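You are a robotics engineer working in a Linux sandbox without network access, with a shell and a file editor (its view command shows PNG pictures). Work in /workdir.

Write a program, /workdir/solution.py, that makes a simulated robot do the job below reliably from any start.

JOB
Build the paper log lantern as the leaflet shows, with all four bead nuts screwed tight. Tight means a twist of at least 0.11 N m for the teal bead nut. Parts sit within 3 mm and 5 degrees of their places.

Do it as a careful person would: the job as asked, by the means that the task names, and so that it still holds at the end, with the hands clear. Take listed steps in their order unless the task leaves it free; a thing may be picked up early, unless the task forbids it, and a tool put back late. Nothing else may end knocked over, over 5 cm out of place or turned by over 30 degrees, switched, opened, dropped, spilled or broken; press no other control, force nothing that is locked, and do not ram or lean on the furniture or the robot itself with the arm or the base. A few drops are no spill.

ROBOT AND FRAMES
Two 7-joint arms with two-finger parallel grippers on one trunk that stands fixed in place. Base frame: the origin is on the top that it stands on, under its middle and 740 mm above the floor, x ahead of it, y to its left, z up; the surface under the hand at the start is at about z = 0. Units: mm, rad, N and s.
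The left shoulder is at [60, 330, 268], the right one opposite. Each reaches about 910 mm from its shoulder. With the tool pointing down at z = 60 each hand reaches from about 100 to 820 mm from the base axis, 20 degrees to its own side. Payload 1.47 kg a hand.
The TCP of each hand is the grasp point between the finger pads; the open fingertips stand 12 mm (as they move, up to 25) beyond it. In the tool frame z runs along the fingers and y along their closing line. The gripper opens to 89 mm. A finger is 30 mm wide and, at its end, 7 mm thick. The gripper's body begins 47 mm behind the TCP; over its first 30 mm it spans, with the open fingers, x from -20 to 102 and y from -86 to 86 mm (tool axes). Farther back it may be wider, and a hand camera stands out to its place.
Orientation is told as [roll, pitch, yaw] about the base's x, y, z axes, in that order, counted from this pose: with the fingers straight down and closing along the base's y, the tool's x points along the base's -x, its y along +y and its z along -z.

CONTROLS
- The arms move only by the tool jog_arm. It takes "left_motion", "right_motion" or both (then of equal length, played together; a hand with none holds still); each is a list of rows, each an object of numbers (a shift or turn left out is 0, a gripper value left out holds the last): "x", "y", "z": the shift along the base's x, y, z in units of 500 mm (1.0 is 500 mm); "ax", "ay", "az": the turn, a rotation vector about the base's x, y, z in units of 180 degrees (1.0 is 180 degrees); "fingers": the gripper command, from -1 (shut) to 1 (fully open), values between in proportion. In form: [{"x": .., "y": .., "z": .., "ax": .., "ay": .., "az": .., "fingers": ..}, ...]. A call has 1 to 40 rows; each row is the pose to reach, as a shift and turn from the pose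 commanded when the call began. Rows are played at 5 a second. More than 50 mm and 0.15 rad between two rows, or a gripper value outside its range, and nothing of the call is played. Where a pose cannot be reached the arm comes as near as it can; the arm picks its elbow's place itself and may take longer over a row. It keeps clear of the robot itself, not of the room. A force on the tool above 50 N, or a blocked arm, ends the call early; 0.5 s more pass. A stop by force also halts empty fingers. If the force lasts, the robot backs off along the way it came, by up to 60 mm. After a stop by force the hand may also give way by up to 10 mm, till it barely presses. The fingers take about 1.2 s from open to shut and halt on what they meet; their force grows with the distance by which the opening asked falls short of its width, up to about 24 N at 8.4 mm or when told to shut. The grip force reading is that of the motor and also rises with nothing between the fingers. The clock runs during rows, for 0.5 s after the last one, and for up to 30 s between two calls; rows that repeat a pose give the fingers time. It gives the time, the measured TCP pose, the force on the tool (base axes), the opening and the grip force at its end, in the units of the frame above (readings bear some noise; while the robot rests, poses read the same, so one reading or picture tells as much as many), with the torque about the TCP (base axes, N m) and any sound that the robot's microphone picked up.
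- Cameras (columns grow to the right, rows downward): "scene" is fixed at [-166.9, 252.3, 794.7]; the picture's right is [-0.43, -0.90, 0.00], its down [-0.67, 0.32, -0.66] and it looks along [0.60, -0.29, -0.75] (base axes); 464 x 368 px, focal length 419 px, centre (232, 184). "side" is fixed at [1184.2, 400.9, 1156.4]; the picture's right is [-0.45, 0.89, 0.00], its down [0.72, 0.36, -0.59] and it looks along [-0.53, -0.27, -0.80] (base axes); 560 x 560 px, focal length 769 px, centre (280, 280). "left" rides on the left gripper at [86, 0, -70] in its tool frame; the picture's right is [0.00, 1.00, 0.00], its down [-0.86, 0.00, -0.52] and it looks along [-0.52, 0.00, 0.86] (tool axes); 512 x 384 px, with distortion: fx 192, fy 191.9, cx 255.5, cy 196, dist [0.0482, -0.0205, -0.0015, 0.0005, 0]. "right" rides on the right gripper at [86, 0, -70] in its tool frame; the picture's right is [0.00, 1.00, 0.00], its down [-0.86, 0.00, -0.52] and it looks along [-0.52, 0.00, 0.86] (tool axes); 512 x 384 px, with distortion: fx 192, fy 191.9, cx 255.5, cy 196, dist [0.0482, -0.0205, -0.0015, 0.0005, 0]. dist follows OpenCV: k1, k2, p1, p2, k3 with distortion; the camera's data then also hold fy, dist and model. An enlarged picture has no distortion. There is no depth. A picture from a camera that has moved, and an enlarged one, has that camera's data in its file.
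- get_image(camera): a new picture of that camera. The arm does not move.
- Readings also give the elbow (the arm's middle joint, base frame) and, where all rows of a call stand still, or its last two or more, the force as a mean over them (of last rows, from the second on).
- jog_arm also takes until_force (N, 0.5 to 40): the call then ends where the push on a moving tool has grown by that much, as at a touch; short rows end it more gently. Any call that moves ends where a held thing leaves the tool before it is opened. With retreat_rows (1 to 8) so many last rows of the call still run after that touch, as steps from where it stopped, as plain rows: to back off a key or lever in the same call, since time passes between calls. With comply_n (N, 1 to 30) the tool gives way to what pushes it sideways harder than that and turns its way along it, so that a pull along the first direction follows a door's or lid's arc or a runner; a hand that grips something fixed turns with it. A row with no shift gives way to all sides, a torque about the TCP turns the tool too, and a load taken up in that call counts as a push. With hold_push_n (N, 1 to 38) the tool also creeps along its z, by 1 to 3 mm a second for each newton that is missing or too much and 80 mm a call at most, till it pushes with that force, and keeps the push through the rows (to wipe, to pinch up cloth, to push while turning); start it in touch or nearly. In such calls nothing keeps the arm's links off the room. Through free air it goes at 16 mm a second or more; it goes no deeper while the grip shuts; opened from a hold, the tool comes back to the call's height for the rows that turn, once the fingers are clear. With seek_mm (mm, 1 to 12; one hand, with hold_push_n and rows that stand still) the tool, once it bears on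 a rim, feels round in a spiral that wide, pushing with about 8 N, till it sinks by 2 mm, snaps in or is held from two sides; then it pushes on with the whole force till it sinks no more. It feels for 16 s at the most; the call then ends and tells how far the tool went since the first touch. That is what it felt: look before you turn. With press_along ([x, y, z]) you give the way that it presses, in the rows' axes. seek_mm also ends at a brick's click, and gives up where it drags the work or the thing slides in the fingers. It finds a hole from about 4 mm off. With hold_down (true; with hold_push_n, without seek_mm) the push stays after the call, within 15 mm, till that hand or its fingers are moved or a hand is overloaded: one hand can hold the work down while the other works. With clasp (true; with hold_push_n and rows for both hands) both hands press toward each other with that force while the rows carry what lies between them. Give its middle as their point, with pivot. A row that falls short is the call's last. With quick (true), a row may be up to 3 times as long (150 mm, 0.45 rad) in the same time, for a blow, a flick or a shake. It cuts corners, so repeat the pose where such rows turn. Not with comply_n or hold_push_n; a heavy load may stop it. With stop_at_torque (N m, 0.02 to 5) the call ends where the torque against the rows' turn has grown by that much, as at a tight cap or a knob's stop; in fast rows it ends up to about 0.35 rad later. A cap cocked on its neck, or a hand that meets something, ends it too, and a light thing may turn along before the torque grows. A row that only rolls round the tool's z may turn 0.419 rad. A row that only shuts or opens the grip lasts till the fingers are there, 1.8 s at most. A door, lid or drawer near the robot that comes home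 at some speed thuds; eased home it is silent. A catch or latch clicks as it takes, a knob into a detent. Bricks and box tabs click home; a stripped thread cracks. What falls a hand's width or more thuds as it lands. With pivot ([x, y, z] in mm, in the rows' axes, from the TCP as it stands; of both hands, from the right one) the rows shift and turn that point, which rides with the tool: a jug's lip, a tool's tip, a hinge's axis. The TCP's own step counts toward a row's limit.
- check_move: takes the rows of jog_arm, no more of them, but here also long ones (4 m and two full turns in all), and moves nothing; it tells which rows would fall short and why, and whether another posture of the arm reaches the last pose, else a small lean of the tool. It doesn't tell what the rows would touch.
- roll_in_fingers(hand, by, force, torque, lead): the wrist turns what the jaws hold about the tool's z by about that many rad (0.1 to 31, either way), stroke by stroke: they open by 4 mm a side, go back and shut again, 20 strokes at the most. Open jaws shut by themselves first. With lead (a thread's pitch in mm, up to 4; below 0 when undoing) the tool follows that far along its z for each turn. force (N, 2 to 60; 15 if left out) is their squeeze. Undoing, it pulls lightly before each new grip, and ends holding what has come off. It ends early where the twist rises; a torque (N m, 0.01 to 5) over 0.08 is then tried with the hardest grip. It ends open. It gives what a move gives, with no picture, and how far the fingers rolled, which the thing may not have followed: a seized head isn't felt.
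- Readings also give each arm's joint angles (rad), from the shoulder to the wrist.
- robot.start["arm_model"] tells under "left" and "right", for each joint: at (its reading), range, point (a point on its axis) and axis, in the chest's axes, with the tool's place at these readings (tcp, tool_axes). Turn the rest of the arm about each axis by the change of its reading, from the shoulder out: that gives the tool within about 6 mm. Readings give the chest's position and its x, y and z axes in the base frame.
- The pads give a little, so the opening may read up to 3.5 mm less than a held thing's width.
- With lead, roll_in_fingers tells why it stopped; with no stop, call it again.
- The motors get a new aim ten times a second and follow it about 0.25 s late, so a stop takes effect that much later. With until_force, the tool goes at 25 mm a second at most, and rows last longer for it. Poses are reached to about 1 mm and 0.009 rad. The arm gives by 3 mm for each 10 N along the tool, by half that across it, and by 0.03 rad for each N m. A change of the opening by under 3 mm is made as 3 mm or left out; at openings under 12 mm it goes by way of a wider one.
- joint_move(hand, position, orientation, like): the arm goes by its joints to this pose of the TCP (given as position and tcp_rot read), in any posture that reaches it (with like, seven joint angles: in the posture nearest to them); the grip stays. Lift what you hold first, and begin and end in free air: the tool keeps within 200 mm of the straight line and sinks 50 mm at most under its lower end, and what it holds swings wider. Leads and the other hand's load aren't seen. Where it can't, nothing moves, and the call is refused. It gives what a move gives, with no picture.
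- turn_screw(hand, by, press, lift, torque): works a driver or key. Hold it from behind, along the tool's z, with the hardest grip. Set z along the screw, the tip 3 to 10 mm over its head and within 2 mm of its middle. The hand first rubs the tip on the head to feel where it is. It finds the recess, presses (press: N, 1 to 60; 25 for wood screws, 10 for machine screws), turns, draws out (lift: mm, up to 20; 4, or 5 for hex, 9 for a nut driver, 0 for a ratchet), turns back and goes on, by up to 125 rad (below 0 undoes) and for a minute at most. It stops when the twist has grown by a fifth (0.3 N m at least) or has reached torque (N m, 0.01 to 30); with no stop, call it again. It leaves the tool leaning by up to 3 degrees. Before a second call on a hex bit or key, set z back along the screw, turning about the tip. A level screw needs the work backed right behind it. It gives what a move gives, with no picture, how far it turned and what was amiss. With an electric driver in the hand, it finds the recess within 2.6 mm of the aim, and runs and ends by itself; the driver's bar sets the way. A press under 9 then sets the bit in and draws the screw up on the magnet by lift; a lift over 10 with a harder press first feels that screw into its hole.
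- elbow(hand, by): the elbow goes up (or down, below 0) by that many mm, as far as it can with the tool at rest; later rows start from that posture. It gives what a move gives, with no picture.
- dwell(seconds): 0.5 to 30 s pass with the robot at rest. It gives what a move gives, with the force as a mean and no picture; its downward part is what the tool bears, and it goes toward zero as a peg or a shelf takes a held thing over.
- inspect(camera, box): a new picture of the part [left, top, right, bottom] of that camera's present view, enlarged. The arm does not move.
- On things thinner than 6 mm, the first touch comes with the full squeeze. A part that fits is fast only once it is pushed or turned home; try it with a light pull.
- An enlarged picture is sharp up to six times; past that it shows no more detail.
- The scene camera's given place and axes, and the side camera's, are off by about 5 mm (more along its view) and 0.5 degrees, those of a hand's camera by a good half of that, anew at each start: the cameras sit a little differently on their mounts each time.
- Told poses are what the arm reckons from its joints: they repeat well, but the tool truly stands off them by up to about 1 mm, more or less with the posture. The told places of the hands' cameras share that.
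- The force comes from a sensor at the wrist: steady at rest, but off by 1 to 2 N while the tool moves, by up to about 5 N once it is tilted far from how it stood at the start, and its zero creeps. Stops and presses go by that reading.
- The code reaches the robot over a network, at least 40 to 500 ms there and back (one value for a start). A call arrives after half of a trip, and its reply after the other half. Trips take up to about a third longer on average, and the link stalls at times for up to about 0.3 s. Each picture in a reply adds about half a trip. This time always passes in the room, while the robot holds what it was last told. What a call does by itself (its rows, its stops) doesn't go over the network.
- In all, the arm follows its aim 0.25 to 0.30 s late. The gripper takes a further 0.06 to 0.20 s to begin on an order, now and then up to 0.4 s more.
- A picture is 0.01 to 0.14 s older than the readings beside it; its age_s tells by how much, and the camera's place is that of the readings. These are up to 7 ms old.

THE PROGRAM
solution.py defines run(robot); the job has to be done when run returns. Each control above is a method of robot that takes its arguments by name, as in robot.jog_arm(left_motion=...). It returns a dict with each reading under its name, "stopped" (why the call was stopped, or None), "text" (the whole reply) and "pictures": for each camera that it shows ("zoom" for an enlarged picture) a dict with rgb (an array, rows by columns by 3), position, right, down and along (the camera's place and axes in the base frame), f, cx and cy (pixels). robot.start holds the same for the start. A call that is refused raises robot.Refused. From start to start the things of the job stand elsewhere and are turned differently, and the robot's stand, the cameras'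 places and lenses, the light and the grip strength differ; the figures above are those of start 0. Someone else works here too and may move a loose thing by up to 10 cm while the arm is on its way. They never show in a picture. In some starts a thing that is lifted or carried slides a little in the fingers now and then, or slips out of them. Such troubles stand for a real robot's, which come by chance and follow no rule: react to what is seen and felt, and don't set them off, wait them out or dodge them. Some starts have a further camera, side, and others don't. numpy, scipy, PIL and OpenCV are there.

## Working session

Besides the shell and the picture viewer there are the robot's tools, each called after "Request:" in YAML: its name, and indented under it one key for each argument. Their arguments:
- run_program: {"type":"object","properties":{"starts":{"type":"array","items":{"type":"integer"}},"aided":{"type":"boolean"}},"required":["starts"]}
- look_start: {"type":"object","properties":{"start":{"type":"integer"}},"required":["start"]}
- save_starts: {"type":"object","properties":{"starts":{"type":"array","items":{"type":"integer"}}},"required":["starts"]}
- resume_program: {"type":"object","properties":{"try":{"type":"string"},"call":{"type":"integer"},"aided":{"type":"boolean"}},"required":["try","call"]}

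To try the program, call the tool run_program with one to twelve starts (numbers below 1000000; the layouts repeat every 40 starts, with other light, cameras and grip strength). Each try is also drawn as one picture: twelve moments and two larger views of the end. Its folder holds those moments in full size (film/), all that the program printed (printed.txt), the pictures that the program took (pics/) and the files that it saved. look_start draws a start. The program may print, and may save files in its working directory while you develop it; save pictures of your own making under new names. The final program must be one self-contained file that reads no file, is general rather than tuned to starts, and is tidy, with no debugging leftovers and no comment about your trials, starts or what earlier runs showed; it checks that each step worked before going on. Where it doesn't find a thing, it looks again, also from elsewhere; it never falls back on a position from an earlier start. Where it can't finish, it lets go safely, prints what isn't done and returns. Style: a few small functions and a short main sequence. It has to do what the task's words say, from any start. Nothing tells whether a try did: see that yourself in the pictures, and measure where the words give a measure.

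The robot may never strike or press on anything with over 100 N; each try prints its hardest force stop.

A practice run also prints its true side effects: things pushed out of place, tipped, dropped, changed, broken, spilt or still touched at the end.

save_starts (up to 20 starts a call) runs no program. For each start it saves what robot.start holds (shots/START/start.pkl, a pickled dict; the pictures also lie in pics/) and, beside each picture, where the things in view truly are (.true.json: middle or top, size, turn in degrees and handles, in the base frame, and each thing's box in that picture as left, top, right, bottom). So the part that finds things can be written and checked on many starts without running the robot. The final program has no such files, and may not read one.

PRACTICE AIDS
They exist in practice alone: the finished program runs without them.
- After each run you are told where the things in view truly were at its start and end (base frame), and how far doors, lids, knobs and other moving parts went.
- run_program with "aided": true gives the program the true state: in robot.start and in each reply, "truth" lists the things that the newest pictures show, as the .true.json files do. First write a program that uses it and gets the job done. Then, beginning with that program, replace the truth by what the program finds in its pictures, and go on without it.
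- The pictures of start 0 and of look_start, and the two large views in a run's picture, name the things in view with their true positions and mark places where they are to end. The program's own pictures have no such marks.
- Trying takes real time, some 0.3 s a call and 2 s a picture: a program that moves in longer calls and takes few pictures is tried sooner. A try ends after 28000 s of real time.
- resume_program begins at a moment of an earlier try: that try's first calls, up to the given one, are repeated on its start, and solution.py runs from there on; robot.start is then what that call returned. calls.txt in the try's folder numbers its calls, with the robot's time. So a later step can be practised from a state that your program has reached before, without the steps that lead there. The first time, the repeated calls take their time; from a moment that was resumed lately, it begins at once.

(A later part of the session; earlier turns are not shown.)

```bash
cd /workdir && grep -n -A62 -m1 "FETCH nut" runs/045_start2021/trace.txt | cut -c1-200 | grep -v joint_move | sed -n '3,34p'; grep -n -B4 -A1 -m1 "does not come tight" runs/045_start2021/trace.txt | cut -c1-250
```

```text
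461-  [849.0] l jog_arm 2 rows to [0. 0. 0.] f=None  ->  p=[326.7, -24.9, 177.4] r=[-0.002, -0.003, -2.618] F=[-0.5, -0.1, 0.1] M=[0.02, -0.04, 0.02] w=35.1/0.1 
462-  [850.7] l jog_arm 4 rows to [ -0.  -0. -80.] f=None  ->  p=[326.8, -24.7, 97.5] r=[-0.002, -0.003, -2.618] F=[-0.3, -0.2, 0.1] M=[0.03, -0.02, 0.02] w=35.5/0.2 
463-  #68 locate nut share=0.83 at [327.5 -24.7   0. ] yaw=-0.0 moved [ 1.2  -0.33  0.  ] [-0. -0. -0.]
464-   hole 0.7018168863555398
465-  [852.5] l jog_arm 2 rows to [  1.2  -0.3 -30. ] f=None  ->  p=[328.1, -25.2, 67.7] r=[-0.002, -0.003, -2.616] F=[-0.4, -0.2, 0.3] M=[0.05, -0.03, 0.01] w=35.1/0.0 
466-  [855.3] l jog_arm 10 rows to [  0.   0. -40.] f=None {'until_force': 5} ->  p=[327.6, -25.1, 27.8] r=[-0.002, -0.003, -2.618] F=[-0.8, -0.3, 0.1] M=[0.04, -0.09, 0.02] w=35.1/0.1 
467-  [857.1] l jog_arm 2 rows to [0. 0. 0.] f=None  ->  p=[327.5, -25.1, 27.7] r=[-0.002, -0.003, -2.618] F=[-0.9, -0.2, 0.2] M=[0.02, -0.09, 0.02] w=24.9/23.2 
468-  [859.9] l jog_arm 10 rows to [  0.   0. 150.] f=None  ->  p=[327.7, -25.2, 178.3] r=[0.0, -0.003, -2.616] F=[-0.5, -0.5, 0.1] M=[0.07, -0.04, 0.02] w=24.9/22.6 
476-  #69 locate base share=0.60 at [439.5 689.6  -0. ] yaw=120.5 moved [ 0.4  -0.28 -0.  ] [0. 0. 0.]
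477-  #70 held nut share=0.82 at [379.7 701.5 160.3] yaw=141.8 moved [-5.    0.42 -1.67] [-0.3 -0.4 -0. ]
478-   slid 0.33 0.82 [-5.   0.4 -1.7]
479-  [875.2] l jog_arm 1 rows to [-3.3  3.8 -0.3] f=None  ->  p=[372.1, 709.9, 189.3] r=[-0.002, 0.0, -0.668] F=[-0.5, -0.4, 0.1] M=[0.06, -0.04, 0.02] w=23.9/22.1 
480-  [877.0] l jog_arm 5 rows to [  0.    0.  -57.3] f=None  ->  p=[371.8, 709.6, 132.0] r=[-0.002, 0.002, -0.668] F=[-0.5, -0.3, 0.1] M=[0.06, -0.06, 0.02] w=23.9/22.2 
481-  [878.2] l jog_arm 2 rows to [ 0.  0. -4.] f=None {'until_force': 6} ->  p=[371.5, 709.7, 128.1] r=[-0.002, 0.002, -0.668] F=[-0.5, -0.4, 0.1] M=[0.06, -0.05, 0.02] w=23.9/22.1 
482-  [880.7] l jog_arm 8 rows to [ 0.   0.  -9.5] f=None {'until_force': 4} ->  p=[371.8, 710.0, 119.7] r=[-0.002, 0.0, -0.668] F=[-0.4, -0.1, 0.9] M=[0.02, -0.05, 0.02] w=23.9/22.8 
483-   seat nut 0.33
484-  [882.1] l jog_arm 3 rows to [0. 0. 0.] f=None  ->  p=[372.0, 709.7, 119.6] r=[-0.005, -0.003, -1.675] F=[-0.1, 0.1, 2.8] M=[0.0, -0.06, 0.01] w=23.9/22.6 
485-  [883.5] l jog_arm 2 rows to [0. 0. 0.] f=None  ->  p=[371.7, 709.3, 119.0] r=[0.0, 0.0, -1.67] F=[-0.5, -0.3, -0.2] M=[0.05, -0.04, 0.01] w=33.6/0.0 {'heard': 'thud'}
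486-  [884.5] l jog_arm 1 rows to [0. 0. 8.] f=None  ->  p=[371.7, 709.5, 126.8] r=[0.0, 0.0, -1.67] F=[-0.6, -0.2, -0.1] M=[0.03, -0.06, 0.0] w=33.6/0.0 {'heard': 'thud, thud'}
487-  [885.7] l jog_arm 2 rows to [  3.7  -3.  -12.9] f=None  ->  p=[375.5, 706.9, 113.8] r=[-0.002, 0.0, -1.67] F=[-0.5, -0.2, -0.1] M=[0.04, -0.05, 0.02] w=33.6/0.0 
488-  [887.5] l jog_arm 5 rows to [0. 0. 0.] f=None  ->  p=[375.3, 706.5, 114.2] r=[0.0, -0.003, 0.131] F=[-0.3, -0.4, -0.1] M=[0.06, -0.02, 0.01] w=33.6/0.1 
489-  [889.3] l jog_arm 2 rows to [0. 0. 0.] f=None  ->  p=[375.3, 706.5, 114.0] r=[-0.002, -0.002, 0.127] F=[-0.7, -0.5, -0.1] M=[0.0, -0.04, 0.01] w=5.5/27.1 
490-TROUBLE the bead nut does not come tight
491-   TRUTH [('tern base', [439.0, 689.0, 48.0], -60.0, 0), ('tea light', [439.0, 689.0, 32.0], 40.0, 0), ('ard shade', [439.0, 689.0, 44.0], 139.0, 0), ('paper log', [399.0, 666.0, 22.0], -60.0, 0),
492-  [891.1] l jog_arm 2 rows to [0. 0. 0.] f=None  ->  p=[375.3, 706.5, 114.0] r=[-0.002, -0.002, 0.127] F=[-0.4, -0.3, -0.3] M=[0.05, -0.02, 0.01] w=14.1/0.0 
493-  [893.5] l jog_arm 8 rows to [ 0.   0.  76.1] f=None  ->  p=[375.5, 706.5, 190.1] r=[0.0, -0.003, 0.127] F=[-0.6, -0.3, 0.0] M=[0.05, -0.06, 0.02] w=14.1/0.1 
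494-  [895.2] l jog_arm 2 rows to [0. 0. 0.] f=None  ->  p=[375.4, 706.6, 189.8] r=[0.0, -0.003, 0.127] F=[-0.5, -0.2, -0.1] M=[0.04, -0.04, 0.02] w=34.8/0.0 
496-  #71 locate base share=0.75 at [439.6 689.5  -0. ] yaw=120.3 moved [ 0.12 -0.02 -0.  ] [-0.   0.  -0.1]
497-  #72 locate nut share=0.04 at [376.6 704.8  84. ] yaw=120.3 moved [-2.   -0.24 -0.  ] [-0. -0. -0.]
498-   CONFIRM nut 0 0.04 2.0
499-  #73 locate nut share=0.09 at [377.  705.3  87. ] yaw=120.3 moved [-1.77 -0.81  0.  ] [ 0. -0. -0.]
500-   CONFIRM nut 3 0.09 1.9
486-  [884.5] l jog_arm 1 rows to [0. 0. 8.] f=None  ->  p=[371.7, 709.5, 126.8] r=[0.0, 0.0, -1.67] F=[-0.6, -0.2, -0.1] M=[0.03, -0.06, 0.0] w=33.6/0.0 {'heard': 'thud, thud'}
487-  [885.7] l jog_arm 2 rows to [  3.7  -3.  -12.9] f=None  ->  p=[375.5, 706.9, 113.8] r=[-0.002, 0.0, -1.67] F=[-0.5, -0.2, -0.1] M=[0.04, -0.05, 0.02] w=33.6/0.0 
488-  [887.5] l jog_arm 5 rows to [0. 0. 0.] f=None  ->  p=[375.3, 706.5, 114.2] r=[0.0, -0.003, 0.131] F=[-0.3, -0.4, -0.1] M=[0.06, -0.02, 0.01] w=33.6/0.1 
489-  [889.3] l jog_arm 2 rows to [0. 0. 0.] f=None  ->  p=[375.3, 706.5, 114.0] r=[-0.002, -0.002, 0.127] F=[-0.7, -0.5, -0.1] M=[0.0, -0.04, 0.01] w=5.5/27.1 
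490:TROUBLE the bead nut does not come tight
491-   TRUTH [('tern base', [439.0, 689.0, 48.0], -60.0, 0), ('tea light', [439.0, 689.0, 32.0], 40.0, 0), ('ard shade', [439.0, 689.0, 44.0], 139.0, 0), ('paper log', [399.0, 666.0, 22.0], -60.0, 0), ('paper log', [479.0, 713.0, 54.0], -60.0, 0), ('
```

```bash
cd /workdir && wc -l src/* && md5sum solution.py final_A.py && cat src/10_geom.py src/20_shapes.py
```

```text
   59 src/10_geom.py
   81 src/20_shapes.py
  143 src/30_fit.py
  110 src/35_spot.py
   74 src/40_chain.py
   95 src/45_body.py
  124 src/50_arm.py
  215 src/60_plan.py
  307 src/70_look.py
  173 src/80_work.py
  282 src/85_build.py
 1663 total
541b56cfd094ea2a7097c968d00e2ef1  solution.py
541b56cfd094ea2a7097c968d00e2ef1  final_A.py
"""Builds the paper log lantern: tea light, shade, eight logs and the top frame on the base, and four nuts on its rods.

Parts are spotted by colour and size, then measured by fitting their edges in enlarged pictures from the hand that takes
them. The base and the held part are measured in the same camera before each one is lowered by touch. Every step is
checked; after a trouble the hands are freed and the step begins anew.
"""
import cv2
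import numpy as np
from scipy.ndimage import binary_fill_holes, percentile_filter
from scipy.optimize import least_squares
from scipy.spatial.distance import cdist
from scipy.spatial.transform import Rotation

# ---------------------------------------------------------------- poses (4 x 4, mm and rad)

DOWN = np.diag([-1.0, 1.0, -1.0, 1.0])      # the tool with its fingers straight down


def pose(position=(0, 0, 0), turn=(0, 0, 0)):
    T = np.eye(4)
    T[:3, :3], T[:3, 3] = Rotation.from_rotvec(turn).as_matrix(), position
    return T


def flat(x, y, z=0.0, yaw=0.0):
    return pose((x, y, z), (0, 0, yaw))


def shifted(T, x=0.0, y=0.0, z=0.0):
    return pose((x, y, z)) @ T


def apply(T, points):
    return points @ np.swapaxes(T[..., :3, :3], -1, -2) + T[..., None, :3, 3]


def yaw_of(T):
    return np.arctan2(T[1, 0], T[0, 0])


def tilt_of(T):
    return np.arccos(min(1.0, abs(T[2, 2])))


def difference(A, B):
    """The shift and the turn, in base axes, that lead from pose A to pose B."""
    return B[:3, 3] - A[:3, 3], Rotation.from_matrix(B[:3, :3] @ A[:3, :3].T).as_rotvec()


def apart(A, B):
    return np.linalg.norm(A[:2, 3] - B[:2, 3])


def outside(a, b):
    """The signed distance from a corner, given the signed distances from its two sides."""
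    return np.hypot(np.maximum(a, 0), np.maximum(b, 0)) + np.minimum(np.maximum(a, b), 0)


inv = np.linalg.inv


# ---------------------------------------------------------------- shapes, as convex point clouds

def ring(radius, z, x=0.0, y=0.0, n=24):
    a = np.arange(n) * 2 * np.pi / n
    return np.stack([x + radius * np.cos(a), y + radius * np.sin(a), np.full(n, float(z))], 1)


def lathe(profile, x=0.0, y=0.0, n=24):
    return np.vstack([ring(radius, z, x, y, n) for radius, z in profile])


def block(xs, ys, zs):
    return np.array([[x, y, z] for x in xs for y in ys for z in zs], float)


def bar(radius, xs, ys, zs):
    """A bar along x with rounded edges, whose middles run through ys and zs."""
    return (block(xs, ys, zs)[:, None] + ring(radius, 0, n=20)[:, [2, 0, 1]]).reshape(-1, 3)


PITCH = 47.0        # from the middle to a rod or a hole
PLATE = 14.0        # thickness of the base
ROD_TOP = 95.0
LOG = 16.0          # height of a log
FRAME = 6.0         # thickness of the top frame
CORNERS = [(PITCH, PITCH), (-PITCH, -PITCH), (-PITCH, PITCH), (PITCH, -PITCH)]
LOG_BODY = np.vstack([bar(6.1, (-62.8, 62.8), (-2.8, 2.8), (6.1, 9.9)), bar(4.9, (-64, 64), (-2.8, 2.8), (6.1, 9.9))])
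HANDLE = [bar(5.6, (-26, 26), [0], [52])] + [lathe([(5.6, FRAME), (5.6, 42)], x, n=12) for x in (-38, 38)]
RODS = [lathe([(2.6, PLATE), (2.6, ROD_TOP - 1.5), (1.8, ROD_TOP)], x, y, 16) for x, y in CORNERS]

SOLIDS = {
    "base": [np.vstack([block((-66, 66), (-66, 66), (0, PLATE - 1)), block((-65, 65), (-65, 65), [PLATE])])] + RODS,
    "frame": [block((-64, 64), (-64, 64), (0, FRAME))] + HANDLE,
    "shade": [lathe([(27, 0), (27, 59)], n=48)],
    "gold": [LOG_BODY],
    "brown": [LOG_BODY],
    "light": [lathe([(19, 0), (19, 15.7)]), lathe([(2.2, 16), (4.6, 22.7), (0.5, 35)], n=12)],
    "nut": [lathe([(12.6, 0), (12.6, 13), (11.7, 15), (9.9, 18), (6.5, 20.5), (2, 22)])],
}
HOLES = [ring(3.55, LOG - 0.4, x) for x in (-PITCH, PITCH)]
MARKS = {
    "base": [ring(23.6, PLATE + 3)],
    "frame": [ring(3.7, FRAME, x, y) for x, y in CORNERS] + [ring(22, FRAME)],
    "shade": [ring(23.9, 59, n=48)],
    "gold": HOLES,
    "brown": HOLES,
    "light": [],
    "nut": [],
}
ROLLS = {"light": (1.57, 2.34), "shade": (1.57,), "nut": (1.57, 2.18)}     # how a round part can lie after a fall


def middle_of(kind):
    return (SOLIDS[kind][0].min(0) + SOLIDS[kind][0].max(0)) / 2


def lying(kind, roll):
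    """The pose of a part that lies rolled about its x, with its middle over the origin."""
    T = pose(turn=(roll, 0, 0))
    return shifted(T, 0, -(T[:3, :3] @ middle_of(kind))[1], -apply(T, np.vstack(SOLIDS[kind]))[:, 2].min())


def tip_depth(opening):
    """How far the fingertips stand beyond the TCP."""
    return np.sqrt(55.0 ** 2 - (opening / 2 - 8.5) ** 2) - 30.0


def finger_boxes(opening):
    """Pad, backing, knuckle and link of both fingers, as x, y and z spans in the tool frame."""
    y, tip = opening / 2, tip_depth(opening)
    one = [((-16, 16), (y, y + 7), (tip - 39, tip)),
           ((-8, 8), (y, y + 14), (tip - 45, tip - 8)),
           ((-14, 14), (y + 2, y + 19), (tip - 72, tip - 39)),
           ((-8, 8), (y + 15, y + 36), (tip - 80, tip - 48)),
           ((-8, 8), (y + 25, y + 48), (tip - 100, tip - 58))]
    return one + [(xs, (-ys[1], -ys[0]), zs) for xs, ys, zs in one]


PALM = ((-21, 30), (-52, 52), (-75, -47))
```

```bash
cd /workdir && cat src/30_fit.py
```

```text
# ---------------------------------------------------------------- pictures and edge fitting

class View:
    """A picture with its camera. mount corrects the told place of the camera, in the camera's own frame."""

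    def __init__(self, picture, mount=np.eye(4)):
        self.rgb = picture["rgb"]
        self.focal = np.array([picture["f"], picture.get("fy", picture["f"])])
        self.centre = np.array([picture["cx"], picture["cy"]])
        self.dist = picture.get("dist")
        self.told = np.eye(4)
        self.told[:3] = np.stack([picture[k] for k in ("right", "down", "along", "position")], 1)
        self.mount = mount
        self.hiding = []        # convex clouds that stand in front of everything
        self.others = []        # convex clouds that hide what is lower than they are

    @property
    def camera(self):
        return self.told @ self.mount

    def project(self, points, camera=None):
        camera = self.camera if camera is None else camera
        local = (points - camera[:3, 3]) @ camera[:3, :3]
        xy = local[..., :2] / np.maximum(local[..., 2:], 1.0)
        if self.dist is not None:
            k1, k2, p1, p2, k3 = self.dist
            x, y, r2 = xy[..., 0], xy[..., 1], np.minimum((xy ** 2).sum(-1), 3.2)
            gain = 1 + r2 * (k1 + r2 * (k2 + r2 * k3))
            xy = np.stack([x * gain + p2 * r2, y * gain + p1 * r2], -1) + \
                2 * xy * np.clip(p1 * y + p2 * x, -0.02, 0.02)[..., None]
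        return np.clip(xy * self.focal + self.centre, -9000, 9000)

    def contains(self, uv, border=1):
        return ((uv > border) & (uv < np.array(self.rgb.shape[1::-1]) - 1 - border)).all(-1)

    def sample(self, image, uv):
        return cv2.remap(image, uv.astype(np.float32), None, cv2.INTER_LINEAR)

    def cover(self, clouds, grow=2):
        """A picture of the greatest height of the clouds that cover each pixel, grown or shrunk by some pixels."""
        heights = np.full(self.rgb.shape[:2], -99, np.float32)
        for cloud in sorted(clouds, key=lambda c: c[:, 2].max()):
            hull = cv2.convexHull(self.project(cloud).round().astype(np.int32))
            cv2.fillConvexPoly(heights, hull, float(cloud[:, 2].max()))
        return (cv2.dilate if grow > 0 else cv2.erode)(heights, np.ones((2 * abs(grow) + 1,) * 2))


def outline(view, cloud, T, count):
    """Points of a convex cloud (own frame) along its outline in the view, with the outward normals there."""
    uv = view.project(apply(T, cloud))
    loop = cv2.convexHull(uv.astype(np.float32), returnPoints=False).ravel()
    loop = np.r_[loop, loop[0]]
    steps = np.diff(uv[loop], axis=0)
    along = np.r_[0, np.cumsum(np.linalg.norm(np.diff(cloud[loop], axis=0), axis=1))]
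    at = (np.arange(count) + 0.5) * along[-1] / count
    points = np.stack([np.interp(at, along, cloud[loop, k]) for k in range(3)], 1)
    normals = steps[np.searchsorted(along, at) - 1][:, ::-1] * (1, -1)
    return points, normals / (np.linalg.norm(normals, axis=1, keepdims=True) + 1e-9)


def edge_profiles(view, pieces, T, reach):
    """For the visible outline points: the strength of a colour edge at each distance (mm) across the outline."""
    points, normals = map(np.vstack, zip(*[outline(view, piece, T, 48) for piece in pieces]))
    world = apply(T, points[None])[0]
    uv = view.project(world)
    seen = view.contains(uv, 4)
    u, v = np.where(seen[:, None], uv, 0).round().astype(int).T
    seen &= view.cover(view.hiding, 3)[v, u] < -90
    for clouds, grow in ((view.others, 2), ([apply(T, piece) for piece in pieces], -3)):
        seen &= view.cover(clouds, grow)[v, u] < world[:, 2] + 3
    points, normals, world, uv = points[seen], normals[seen], world[seen], uv[seen]
    scale = view.focal[0] / ((world - view.camera[:3, 3]) @ view.camera[:3, 2])
    offsets = np.arange(-reach - 0.4, reach + 0.5, 0.2)
    if not len(points):
        return points, normals, uv, scale, np.zeros((0, len(offsets) - 4))
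    colour = 1.6 * np.log(cv2.GaussianBlur(view.rgb.astype(np.float32), (0, 0), 0.8) + 120)
    colour = 2.5 * colour - 1.5 * colour.mean(2, keepdims=True)
    strip = view.sample(colour, uv[:, None] + (scale[:, None] * offsets)[..., None] * normals[:, None])
    strength = np.linalg.norm(strip[:, 4:] + strip[:, 3:-1] - strip[:, 1:-3] - strip[:, :-4], axis=2)
    return points, normals, uv, scale, strength * np.maximum(1, 5 / scale)[:, None]


def search_edges(view, pieces, T, reach, turn):
    """The level shift and turn of the pose that puts most of the outline on edges."""
    points, normals, uv, scale, strength = edge_profiles(view, pieces, T, 2 * reach)
    if len(points) < 10:
        return T
    strength = cv2.blur(strength / (strength + 0.3), (3, 1))
    units = [shifted(T, x=1), shifted(T, y=1), T @ flat(0, 0, 0, 0.01)]
    slopes = np.stack([((view.project(apply(U, points)) - uv) * normals).sum(1) / scale for U in units])
    line = np.linspace(-reach, reach, int(3 * reach) | 1)
    grid = block(line, line, np.linspace(-turn, turn, int(turn * 200) | 1) * 100 * (turn > 0))
    index = np.clip(((grid @ slopes + 2 * reach) / 0.2).round().astype(int), 0, strength.shape[1] - 1)
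    x, y, yaw = grid[strength[np.arange(len(points)), index].sum(1).argmax()]
    return shifted(T, x, y) @ flat(0, 0, 0, yaw / 100)


def match_edges(view, pieces, T, reach):
    """The clearest edge near each outline point, and the share of points that have one."""
    points, normals, uv, scale, strength = edge_profiles(view, pieces, T, reach)
    offsets = np.arange(strength.shape[1]) * 0.2 - reach
    peaks = (strength[:, 1:-1] >= strength[:, :-2]) & (strength[:, 1:-1] >= strength[:, 2:])
    best = (peaks * (strength * np.exp(-0.5 * (offsets / reach) ** 2))[:, 1:-1]).argmax(1) + 1
    before, peak, after = (strength[np.arange(len(best)), best + k] for k in (-1, 0, 1))
    good = (peak > 0.12) & (peak >= before) & (peak >= after)
    found = offsets[best] + 0.1 * (after - before) / (2 * peak - before - after + 1e-6)
    uv = uv + (found * scale)[:, None] * normals
    return points[good], normals[good] / scale[good, None], uv[good], len(points)


def fit(views, pieces, starts, spread, mount_spread=(), windows=(2.5, 1.5, 1.2)):
    """Fit the pose of a shape to the edges in the views, and the camera's mount too if it has a spread.
    starts tells where each view shows the shape; spread, how far it may be from there along and about its axes.
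    Gives the pose and the share of the outline that lies on edges."""
    spread, first, first_mount = np.r_[spread, mount_spread], starts[0], views[0].mount
    x = np.zeros(len(spread))

    def unpack(x):
        step = np.r_[x * spread, np.zeros(6)]
        return first @ pose(step[:3], step[3:6]), first_mount @ pose(step[6:9], step[9:12])

    def misses(x):
        T, mount = unpack(x)
        return np.concatenate([((view.project(apply(T, points), view.told @ mount) - uv) * normals).sum(1)
                               for view, (points, normals, uv, _) in zip(views, matches)])

    for window in windows:
        matches = [match_edges(view, pieces, start, window) for view, start in zip(views, starts)]
        for _ in range(3):
            weights = 1 / np.hypot(window / 5, misses(x)) / 2
            x = least_squares(lambda x: np.r_[misses(x) * weights, x], x, method="lm", max_nfev=60).x
        T, mount = unpack(x)
        starts = [T] * len(views)
        for view in views:
            view.mount = mount
    return T, (np.abs(misses(x)) < 0.5).sum() / max(20, sum(match[3] for match in matches))


LYING = (5, 5, 0.01, 1e-4, 1e-4, 0.1)       # spread of a part that lies flat on something
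ROUND = (5, 5, 0.01, 1e-4, 1e-4, 1e-4)
MOUNT = (3, 3, 3, 0.008, 0.008, 0.008)
```

```bash
cd /workdir && cat src/35_spot.py src/40_chain.py src/45_body.py src/50_arm.py
```

```text
# ---------------------------------------------------------------- spotting things by colour and size

COLOURS = {     # log of red over green, of green over blue, and of the brightness, all against the table
    "table": (0, 0, -0.1), "black": (0, 0, -1.6), "light": (0.02, 0.05, 0.4), "base": (0.26, 0.22, -0.2),
    "brown": (0.3, 0.38, -0.2), "frame": (0.15, 0.28, 0.2), "gold": (0.21, 0.8, 0.15), "shade": (0.7, -0.07, -0.5),
    "inside": (0.5, 0, -1.4), "nut": (-0.55, -0.01, -0.1)}
FOOTPRINTS = {  # two heights at which to look, half length, half width, rounding, number of turns to try
    "base": ((3, 12), 66, 66, 0, 12), "frame": ((1, 5), 64, 64, 0, 24), "shade": ((3, 57), 27, 27, 27, 1),
    "gold": ((6, 10), 64, 9, 0, 24), "brown": ((6, 10), 64, 9, 0, 24), "light": ((15, 16), 19, 19, 19, 1),
    "nut": ((3, 14), 13, 13, 13, 1), "lantern": ((0, 14), 66, 66, 0, 12)}
ALIKE = {"base": ("base", "brown"), "brown": ("base", "brown"), "frame": ("frame", "gold"),
         "shade": ("shade", "inside"), "light": ("light", "frame"), "lantern": tuple(COLOURS)[1:]}
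LEAN = 0.477    # of the leaflet
BOARD = apply(pose(turn=(-LEAN, 0, 0)), block((-210, 210), [0], (0, 298)))
PANELS = {42: (-153, -30, 125), 122: (-153, -51, 51, 153), 210: (-153, -51, 51, 153)}    # its pictures, row by row


class Chart:
    """A square of the table, on which views are laid out as if seen from above."""

    def __init__(self, middle, half, step):
        self.step, line = step, np.arange(-half, half + 1, step)
        self.xy = np.stack(np.meshgrid(middle[0] + line, middle[1] + line), -1)

    def holds(self, points):
        return ((points[:, :2] > self.xy[0, 0] + 15) & (points[:, :2] < self.xy[-1, -1] - 15)).all()

    def colours(self, view, z):
        """The colour of each cell against the table's, and whether the view shows the cell."""
        points = np.dstack([self.xy, np.full(self.xy.shape[:2], z)])
        uv = view.project(points)
        seen = view.contains(uv) & (view.sample(view.cover(view.hiding), uv) <= -99)
        seen &= (points - view.camera[:3, 3]) @ view.camera[:3, 2] > 20
        logs = np.log(view.sample(view.rgb, uv).astype(np.float32) + 8)
        lit = seen & (logs.max(2) > 4.1)
        if lit.sum() < 100:
            return logs, seen & False
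        logs -= np.median(logs[lit] - logs[lit][:, 1:2], 0)     # the camera's colour cast
        colour = np.dstack([logs[..., 0] - logs[..., 1], logs[..., 1] - logs[..., 2], logs.max(2)])
        plain = lit & (np.abs(colour[..., :2]).max(2) < 0.14)
        colour -= np.median(colour[plain], 0)
        weight, size = (plain & (np.abs(colour[..., 2]) < 0.3)).astype(np.float32), (int(130 / self.step),) * 2
        colour[..., 2] -= cv2.blur(colour[..., 2] * weight, size) / (cv2.blur(weight, size) + 0.05)
        return colour, seen

    def matches(self, view, z, names):
        """The cells whose nearest colour is one of the named, and the cells that the view shows."""
        colour, seen = self.colours(view, z)
        misses = (colour[:, :, None] - np.float32(list(COLOURS.values()))) ** 2 @ np.float32((1, 1, 0.2))
        return seen & np.isin(misses.argmin(2), [list(COLOURS).index(name) for name in names]), seen

    def stencil(self, half, yaw):
        """The coordinates, in a frame turned by yaw, of the cells round a cell."""
        line = np.arange(-(half // self.step), half // self.step + 1) * self.step
        x, y = np.meshgrid(line, line)
        return x * np.cos(yaw) + y * np.sin(yaw), y * np.cos(yaw) - x * np.sin(yaw)


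def average(image, mask):
    return cv2.filter2D(image.astype(np.float32), -1, mask / np.float32(mask.sum()), borderType=cv2.BORDER_CONSTANT)


def spot(view, kind, chart, least=0.6, heights=None):
    """The places, with their scores, where a view shows the colour and size of a kind of part."""
    own_heights, length, width, rounding, turns = FOOTPRINTS[kind]
    (low, seen), (high, seen_high) = (chart.matches(view, z, ALIKE.get(kind, [kind])) for z in heights or own_heights)
    mine, hidden = low & high, ~(seen & seen_high)
    if rounding:        # these may show a hole
        mine = binary_fill_holes(low) & binary_fill_holes(high)
    handle = chart.matches(view, 53, ["gold"])[0] if kind == "frame" else None
    yaws, scores = np.arange(turns) * np.pi / 24, []
    for yaw in yaws:
        x, y = chart.stencil(np.hypot(length, width) + 20, yaw)
        out = outside(np.abs(x) - length + rounding, np.abs(y) - width + rounding) - rounding
        score = average(mine, out < -1.5) - average(mine + 0.4 * hidden, (out > 3) & (out < 13))
        if kind == "light":     # on its side it fills only the middle
            score += (average(mine, out < -10) - average(mine, out < -1.5)) / 2
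        if kind == "frame":
            score += 0.1 * average(handle, (np.abs(x) < 32) & (np.abs(y) < 6))
        scores.append(cv2.GaussianBlur(score, (0, 0), 2 / chart.step))
    scores = np.array(scores)
    best, found = scores.max(0), []
    while best.max() > least and len(found) < 8:
        cell = np.unravel_index(best.argmax(), best.shape)
        found.append((flat(*chart.xy[cell], 0, yaws[scores[:, cell[0], cell[1]].argmax()]), best[cell]))
        local = np.abs((chart.xy - chart.xy[cell]) @ found[-1][0][:2, :2])
        best[(local[..., 0] < length + width) & (local[..., 1] < 2 * width + 6)] = 0
    return found


def spot_leaflet(views, chart):
    """The pose of the middle of the leaflet's lower edge (y to the back) that best fits its rows of pictures."""
    yaws = np.arange(72) * np.pi / 36
    scores = np.zeros((len(yaws),) + chart.xy.shape[:2])
    for row, columns in PANELS.items():
        ink, paper = 0, 0
        for view in views:
            colour, seen = chart.colours(view, row * np.cos(LEAN))
            warmth = seen * (colour[..., 0] + colour[..., 1])
            warmth -= percentile_filter(warmth, 25, 13).clip(0, 0.15)
            ink = ink + seen * np.clip((warmth - 0.08) / 0.08, -1, 1)
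            paper = paper - 1.0 * (seen & (warmth > 0.08))
        for k, yaw in enumerate(yaws):
            x, y = chart.stencil(250, yaw)
            off, on_row = np.abs(x[..., None] - columns).min(2), np.abs(y - row * np.sin(LEAN)) < 7
            scores[k] += average(ink, on_row & (off < 22)) + 2 * average(paper, on_row & (off > 38) & (np.abs(x) < 225))
    k, row, column = np.unravel_index(scores.argmax(), scores.shape)
    return flat(*chart.xy[row, column], 0, yaws[k]), scores.max()


# ---------------------------------------------------------------- the arm's kinematics

class Chain:
    """Forward and inverse kinematics of one arm, for many postures at a time."""

    def __init__(self, model, chest):
        self.limits = np.array(model["range"])
        self.points, self.axes = np.array(model["point"]) + chest, np.array(model["axis"])
        self.axes /= np.linalg.norm(self.axes, axis=1, keepdims=True)
        tool = np.eye(4)
        tool[:3] = np.c_[Rotation.from_matrix(np.transpose(model["tool_axes"])).as_matrix(), model["tcp"] + chest]
        upright = self.links(-np.array([model["at"]]))[0]
        self.points = apply(upright, self.points[:, None])[:, 0]
        self.axes = np.einsum("jab,jb->ja", upright[:, :3, :3], self.axes)
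        self.home = upright[6] @ tool
        self.shoulder = self.points[0]
        self.signs = np.sign(self.axes.sum(1))

    def links(self, q):
        """How each link is displaced from the upright arm: N x 7 poses."""
        turns = Rotation.from_rotvec((q[..., None] * self.axes).reshape(-1, 3)).as_matrix().reshape(-1, 7, 3, 3)
        T = np.tile(np.eye(4), (len(q), 7, 1, 1))
        T[..., :3, :3], T[..., :3, 3] = turns, self.points - (turns @ self.points[..., None])[..., 0]
        for j in range(1, 7):
            T[:, j] = T[:, j - 1] @ T[:, j]
        return T

    def tool(self, q):
        return self.links(q)[:, 6] @ self.home

    def solve(self, goals, q, rounds=25):
        """The postures nearest to q that reach the goals, and which of them do."""
        for _ in range(rounds):
            links = self.links(q)
            tool = links[:, 6] @ self.home
            turn = Rotation.from_matrix(goals[:, :3, :3] @ tool[:, :3, :3].transpose(0, 2, 1)).as_rotvec()
            error = np.c_[(goals[:, :3, 3] - tool[:, :3, 3]) / 300, turn]
            axes = np.einsum("njab,jb->nja", links[..., :3, :3], self.axes)
            arms = (tool[:, None, :3, 3] - apply(links, self.points[:, None])[:, :, 0]) / 300
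            J = np.concatenate([np.cross(axes, arms), axes], 2)
            step = (J @ np.linalg.solve(J.transpose(0, 2, 1) @ J + 2e-3 * np.eye(6), error[..., None]))[..., 0]
            q = q + step / np.maximum(1, np.abs(step).max(1, keepdims=True) / 0.4)
        return q, np.linalg.norm(error, axis=1) < 2e-3

    def postures(self, goals, swing):
        """Elbow-up postures for the goals, with the elbow swung sideways by swing, and which of them exist."""
        wrist = goals[:, :3, 3] - 247 * goals[:, :3, 2] - self.shoulder
        heading, reach = np.arctan2(wrist[:, 1], wrist[:, 0]), np.hypot(wrist[:, 0], wrist[:, 1]) - 76
        span = np.clip(np.hypot(reach, wrist[:, 2]), 140, 635)
        upper = np.arctan2(reach, wrist[:, 2]) - np.arccos((span ** 2 - 34600) / (595 * span)) - 0.18
        bend = 3.54 - np.arccos((211900 - span ** 2) / 209100)
        lean = np.arctan2(goals[:, 0, 2] * np.cos(heading) + goals[:, 1, 2] * np.sin(heading), -goals[:, 2, 2])
        spin = np.arctan2(goals[:, 1, 0], goals[:, 0, 0]) - heading
        q = np.stack([heading + swing, upper, -swing + 0 * upper, bend, 0 * upper,
                      np.pi - upper - bend - lean, -spin], 1) * self.signs
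        q, found = self.solve(goals, q)
        q[:, ::2] = (q[:, ::2] + np.pi) % (2 * np.pi) - np.pi
        return q, found & (self.room(q) > 0.08)

    def raised(self, first, last, reach):
        """The posture with these first and last joints that holds the tool high and upright, reach mm out."""
        q = self.postures((flat(self.shoulder[0] + reach, self.shoulder[1], 420) @ DOWN)[None], 0.0)[0][0]
        return np.r_[first, q[1:6], last]

    def lifted(self, q):
        """The posture that holds the tool higher than q does, and turned the same."""
        q = self.solve(shifted(self.tool(q[None]), z=150), q[None])[0][0]
        return np.clip(np.r_[q[:3], max(q[3], 0.7), q[4:]], self.limits[:, 0] + 0.1, self.limits[:, 1] - 0.1)

    def room(self, q):
        """How far the joints are from their ends, the stretched elbow counting as one."""
        return np.minimum(np.minimum(q - self.limits[:, 0], self.limits[:, 1] - q).min(1), q[:, 3] - 0.6)


# ---------------------------------------------------------------- keeping clear: the robot as balls, things as boxes

ARM_BALLS = np.array([      # link, middle (upright right arm, from its shoulder) and radius
    (0, 0, -10, 0, 54), (1, 0, 35, 0, 52), (1, 0, 70, 0, 52), (1, 0, 85, 60, 42), (1, 0, 60, 120, 47),
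    (1, 0, 10, 160, 52), (1, 0, 0, 200, 48), (2, 10, 0, 240, 50), (2, 52, 20, 293, 50), (3, 52, -55, 293, 50),
    (3, 20, -70, 340, 46), (3, -25, -20, 385, 48), (3, -25, 0, 420, 46), (4, -25, 0, 470, 46),
    (4, -25, -35, 515, 36), (4, -25, -70, 560, 30), (4, -25, -85, 600, 28), (4, -25, -62, 635, 44),
    (5, -25, 10, 635, 46), (5, -60, 10, 650, 46), (5, -101, 0, 650, 44), (5, -101, 0, 690, 44)], float)
HAND_BALLS = np.array(      # middle (tool frame) and radius
    [(5, y, z, 29) for y in (-28, 0, 28) for z in (-72, -105)] +
    [(0, -15, -140, 42), (0, 15, -140, 42), (0, 0, -170, 42), (-42, 0, -90, 20), (-42, 0, -112, 20),
     (94, 0, -84, 26), (68, 0, -103, 18), (44, 0, -118, 18)], float)


def fill(spans, radius):
    """Balls that fill a box."""
    lines = [np.linspace(low + radius, high - radius, max(1, round((high - low) / radius / 1.8)))
             for low, high in spans]
    middles = block(*lines)
    return np.c_[middles, np.full(len(middles), radius * 1.1)]


def hand_balls(opening):
    fingers = [fill(spans, min(high - low for low, high in spans) / 2) for spans in finger_boxes(opening)]
    return np.vstack(fingers + [HAND_BALLS])


def carried(T, balls):
    middles = apply(T, balls[:, :3])
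    return np.concatenate([middles, np.broadcast_to(balls[:, 3:], middles.shape[:-1] + (1,))], -1)


def arm_balls(chain, q):
    upright = ARM_BALLS[:, 1:4] * (1, -np.sign(chain.shoulder[1]), 1) + chain.shoulder
    middles = apply(chain.links(q)[:, ARM_BALLS[:, 0].astype(int)], upright[:, None])[:, :, 0]
    return np.concatenate([middles, np.broadcast_to(ARM_BALLS[:, 4:], middles.shape[:-1] + (1,))], -1)


def post(start, end, radius):
    """A row of balls."""
    middles = np.linspace(start, end, int(np.linalg.norm(np.subtract(end, start)) / radius) + 2)
    return np.c_[middles, np.full(len(middles), radius)]


def box(T, spans, rounding=0.0):
    """An obstacle: the inverse pose of its middle, its half sizes, the radius of its upright edges, its top."""
    return inv(T @ pose(np.mean(spans, 1))), np.ptp(spans, axis=1) / 2, rounding, apply(T, block(*spans))[:, 2].max()


def drum(T, radius, low, high):
    return box(T, ((-radius, radius), (-radius, radius), (low, high)), radius)


def bulk(kind, T):
    """The obstacles that a part makes."""
    if kind == "base":
        return [box(T, ((-66, 66), (-66, 66), (0, PLATE)))] + [drum(T @ flat(*xy), 3, 0, ROD_TOP) for xy in CORNERS]
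    if kind == "frame":
        return [box(T, ((-64, 64), (-64, 64), (0, FRAME))), box(T, ((-44, 44), (-6, 6), (0, 58)), 6)]
    if kind in ("gold", "brown"):
        return [box(T, ((-64, 64), (-9, 9), (0, LOG)))]
    return [drum(T, piece[:, 0].max(), 0, piece[:, 2].max()) for piece in SOLIDS[kind]]


def room_bulk(leaflet, wall):
    """The leaflet, the table, the walls and what stands in the back corners."""
    return [box(leaflet @ pose(turn=(-LEAN, 0, 0)), ((-230, 230), (-12, 60), (0, 322))),
            box(leaflet, ((-230, 230), (120, 220), (0, 288))),
            box(leaflet, ((-2000, 2000), (-2000, 2000), (-200, -10))),
            box(leaflet, ((-2000, 2000), (wall, 2000), (0, 2000))),
            box(leaflet, ((-2000, -780), (-2000, 2000), (0, 2000))),
            box(leaflet, ((-650, -440), (60, 220), (0, 200))), box(leaflet, ((460, 650), (70, 220), (0, 100)))]


MAST = [drum(flat(-5, 0), 50, 0, 90), box(flat(0, 0), ((-107, 72), (-27, 27), (88, 108)), 25),
        drum(pose((-8, 0, 100), (0, -0.25, 0)), 20, 0, 900)]
MAST_BALLS = np.vstack([post((-5, 0, 20), (-5, 0, 60), 52), post((-80, 0, 98), (50, 0, 98), 28),
                        post((-8, 0, 100), (-160, 0, 700), 22)])


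def clearance(balls, boxes):
    """The least gap, up to 50 mm, between a set of balls and the boxes, for each set."""
    least, bottoms = np.full(balls.shape[:-1], 50.0), balls[..., 2] - balls[..., 3]
    for into, half, rounding, top in boxes:
        low = bottoms < top + 25
        x, y, z = (np.abs(apply(into, balls[low][:, :3])) - half + (rounding, rounding, 0)).T
        least[low] = np.minimum(least[low], outside(outside(x, y) - rounding, z) - balls[low][:, 3])
    return least.min(-1)


def ball_clearance(balls, others):
    """The least gap between a set of balls and the others, for each set."""
    return np.array([(cdist(each[:, :3], others[:, :3]) - each[:, 3:] - others[:, 3]).min() for each in balls])


# ---------------------------------------------------------------- driving an arm

UNKNOWN = np.eye(4)


class Trouble(Exception):
    """A step went otherwise than planned."""


class NoWay(Trouble):
    """A move was not begun."""


class Arm:
    def __init__(self, robot, name, readings):
        self.robot, self.name, self.readings = robot, name, readings
        self.chain = Chain(readings["arm_model"][name], np.array(readings["chest position"]))
        self.column = post(self.chain.shoulder * (1, 1, 0) + (0, 0, 15), self.chain.shoulder, 58)
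        self.lens = View(readings["pictures"][name])
        self.camera_in_tool = inv(self.tool) @ self.lens.told
        self.mount = UNKNOWN        # correction to the told place of the camera
        self.aim = self.tool        # the pose last commanded
        self.held = None            # the part in the fingers, in the tool's frame
        self.resting = self.q       # the posture in which the arm waits
        self.shunned = []           # postures to which there was no way

    def reading(self, key):
        return np.array(self.readings[self.name + "_" + key])

    @property
    def tool(self):
        turn = Rotation.from_euler("xyz", self.reading("tcp_rot")).as_rotvec()
        return pose(self.reading("position"), turn) @ DOWN

    @property
    def q(self):
        return self.reading("joint angles")

    @property
    def spin(self):
        """The last joint's angle, counted about the tool's z."""
        return self.q[6] * self.chain.signs[6]

    @property
    def opening(self):
        return float(self.reading("grip_width"))

    @property
    def rests(self):
        return np.abs(self.resting - self.q)[:6].max() < 0.1

    def balls(self, q):
        return np.vstack([self.column, arm_balls(self.chain, q[None])[0],
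                          carried(self.chain.tool(q[None])[0], hand_balls(self.opening))])

    def is_at(self, goal, distance, angle):
        shift, turn = difference(self.tool, goal)
        return np.linalg.norm(shift) < distance and np.linalg.norm(turn) < angle

    def call(self, control, goal, **arguments):
        """Run a control that is to end at the goal. Tells whether it did."""
        try:
            reply = getattr(self.robot, control)(**arguments)
        except self.robot.Refused as refusal:
            raise NoWay(f"{control} was refused: {refusal}")
        self.readings.update(reply)
        TRACE(self, control, arguments, reply)
        give = np.linalg.norm(self.reading("contact_force")) / 2
        there = not reply["stopped"] and self.is_at(goal, 4 + give, 0.04)
        self.aim = goal if there else self.tool
        return there

    def play(self, shift, turn, count, rest=0, fingers=None, **options):
        """Make a shift and a turn in so many rows, and stay for some more."""
        whole, count = np.r_[shift / 500, turn / np.pi], min(int(count) + 1, 40 - rest)
        rows = [dict(zip(("x", "y", "z", "ax", "ay", "az"), (whole * min(k / count, 1)).tolist()))
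                for k in range(1, count + rest + 1)]
        if fingers is not None:
            rows[0]["fingers"] = float(np.clip(fingers / 44.35 - 1, -1, 1))
        goal = pose(self.aim[:3, 3] + shift, turn)
        goal[:3, :3] = goal[:3, :3] @ self.aim[:3, :3]
        return self.call("jog_arm", goal, **{self.name + "_motion": rows}, **options)

    def jog(self, goal, step=25.0, **options):
        """Go straight to a pose, step mm a row."""
        shift, turn = difference(self.aim, goal)
        return self.play(shift, turn, max(np.linalg.norm(shift) / step, np.linalg.norm(turn) / 0.13), **options)

    def roll(self, angle, step=0.4, **options):
        """Turn about the tool's z, step rad a row."""
        return self.play(np.zeros(3), self.aim[:3, 2] * angle, abs(angle) / step, **options)

    def move(self, goal, step=25.0, **options):
        if not self.jog(goal, step, **options):
            raise Trouble(f"the hand did not get to its place ({self.readings['stopped']})")

    def fingers(self, opening):
        aim = self.aim
        self.jog(aim, rest=1, fingers=opening)
        self.aim = self.tool if self.readings["stopped"] else aim

    def swing_to(self, q):
        """Go by the joints to a posture."""
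        goal = self.chain.tool(q[None])[0]
        angles = Rotation.from_matrix((goal @ DOWN)[:3, :3]).as_euler("xyz")
        if not self.call("joint_move", goal, hand=self.name, position=goal[:3, 3].tolist(),
                         orientation=angles.tolist(), like=q.tolist()):
            raise Trouble(f"the arm did not get to its place ({self.readings['stopped']})")

    def in_own_view(self):
        """The parts of the hand that its camera sees."""
        return [apply(self.tool, block(*spans)) for spans in finger_boxes(self.opening) + [PALM]]

    def look(self, points):
        """A picture from the hand's camera, enlarged round the points."""
        uv = self.lens.project(points, self.tool @ self.camera_in_tool)
        low, high = np.clip(uv.min(0) - 14, 0, (420, 310)), np.minimum(uv.max(0) + 14, (511, 383))
        box = np.r_[low, np.maximum(high, low + 30)].round().tolist()
        self.readings.update(self.robot.inspect(camera=self.name, box=box))
        view = View(self.readings["pictures"]["zoom"], self.mount)
        view.hiding = self.in_own_view()
        return view
```

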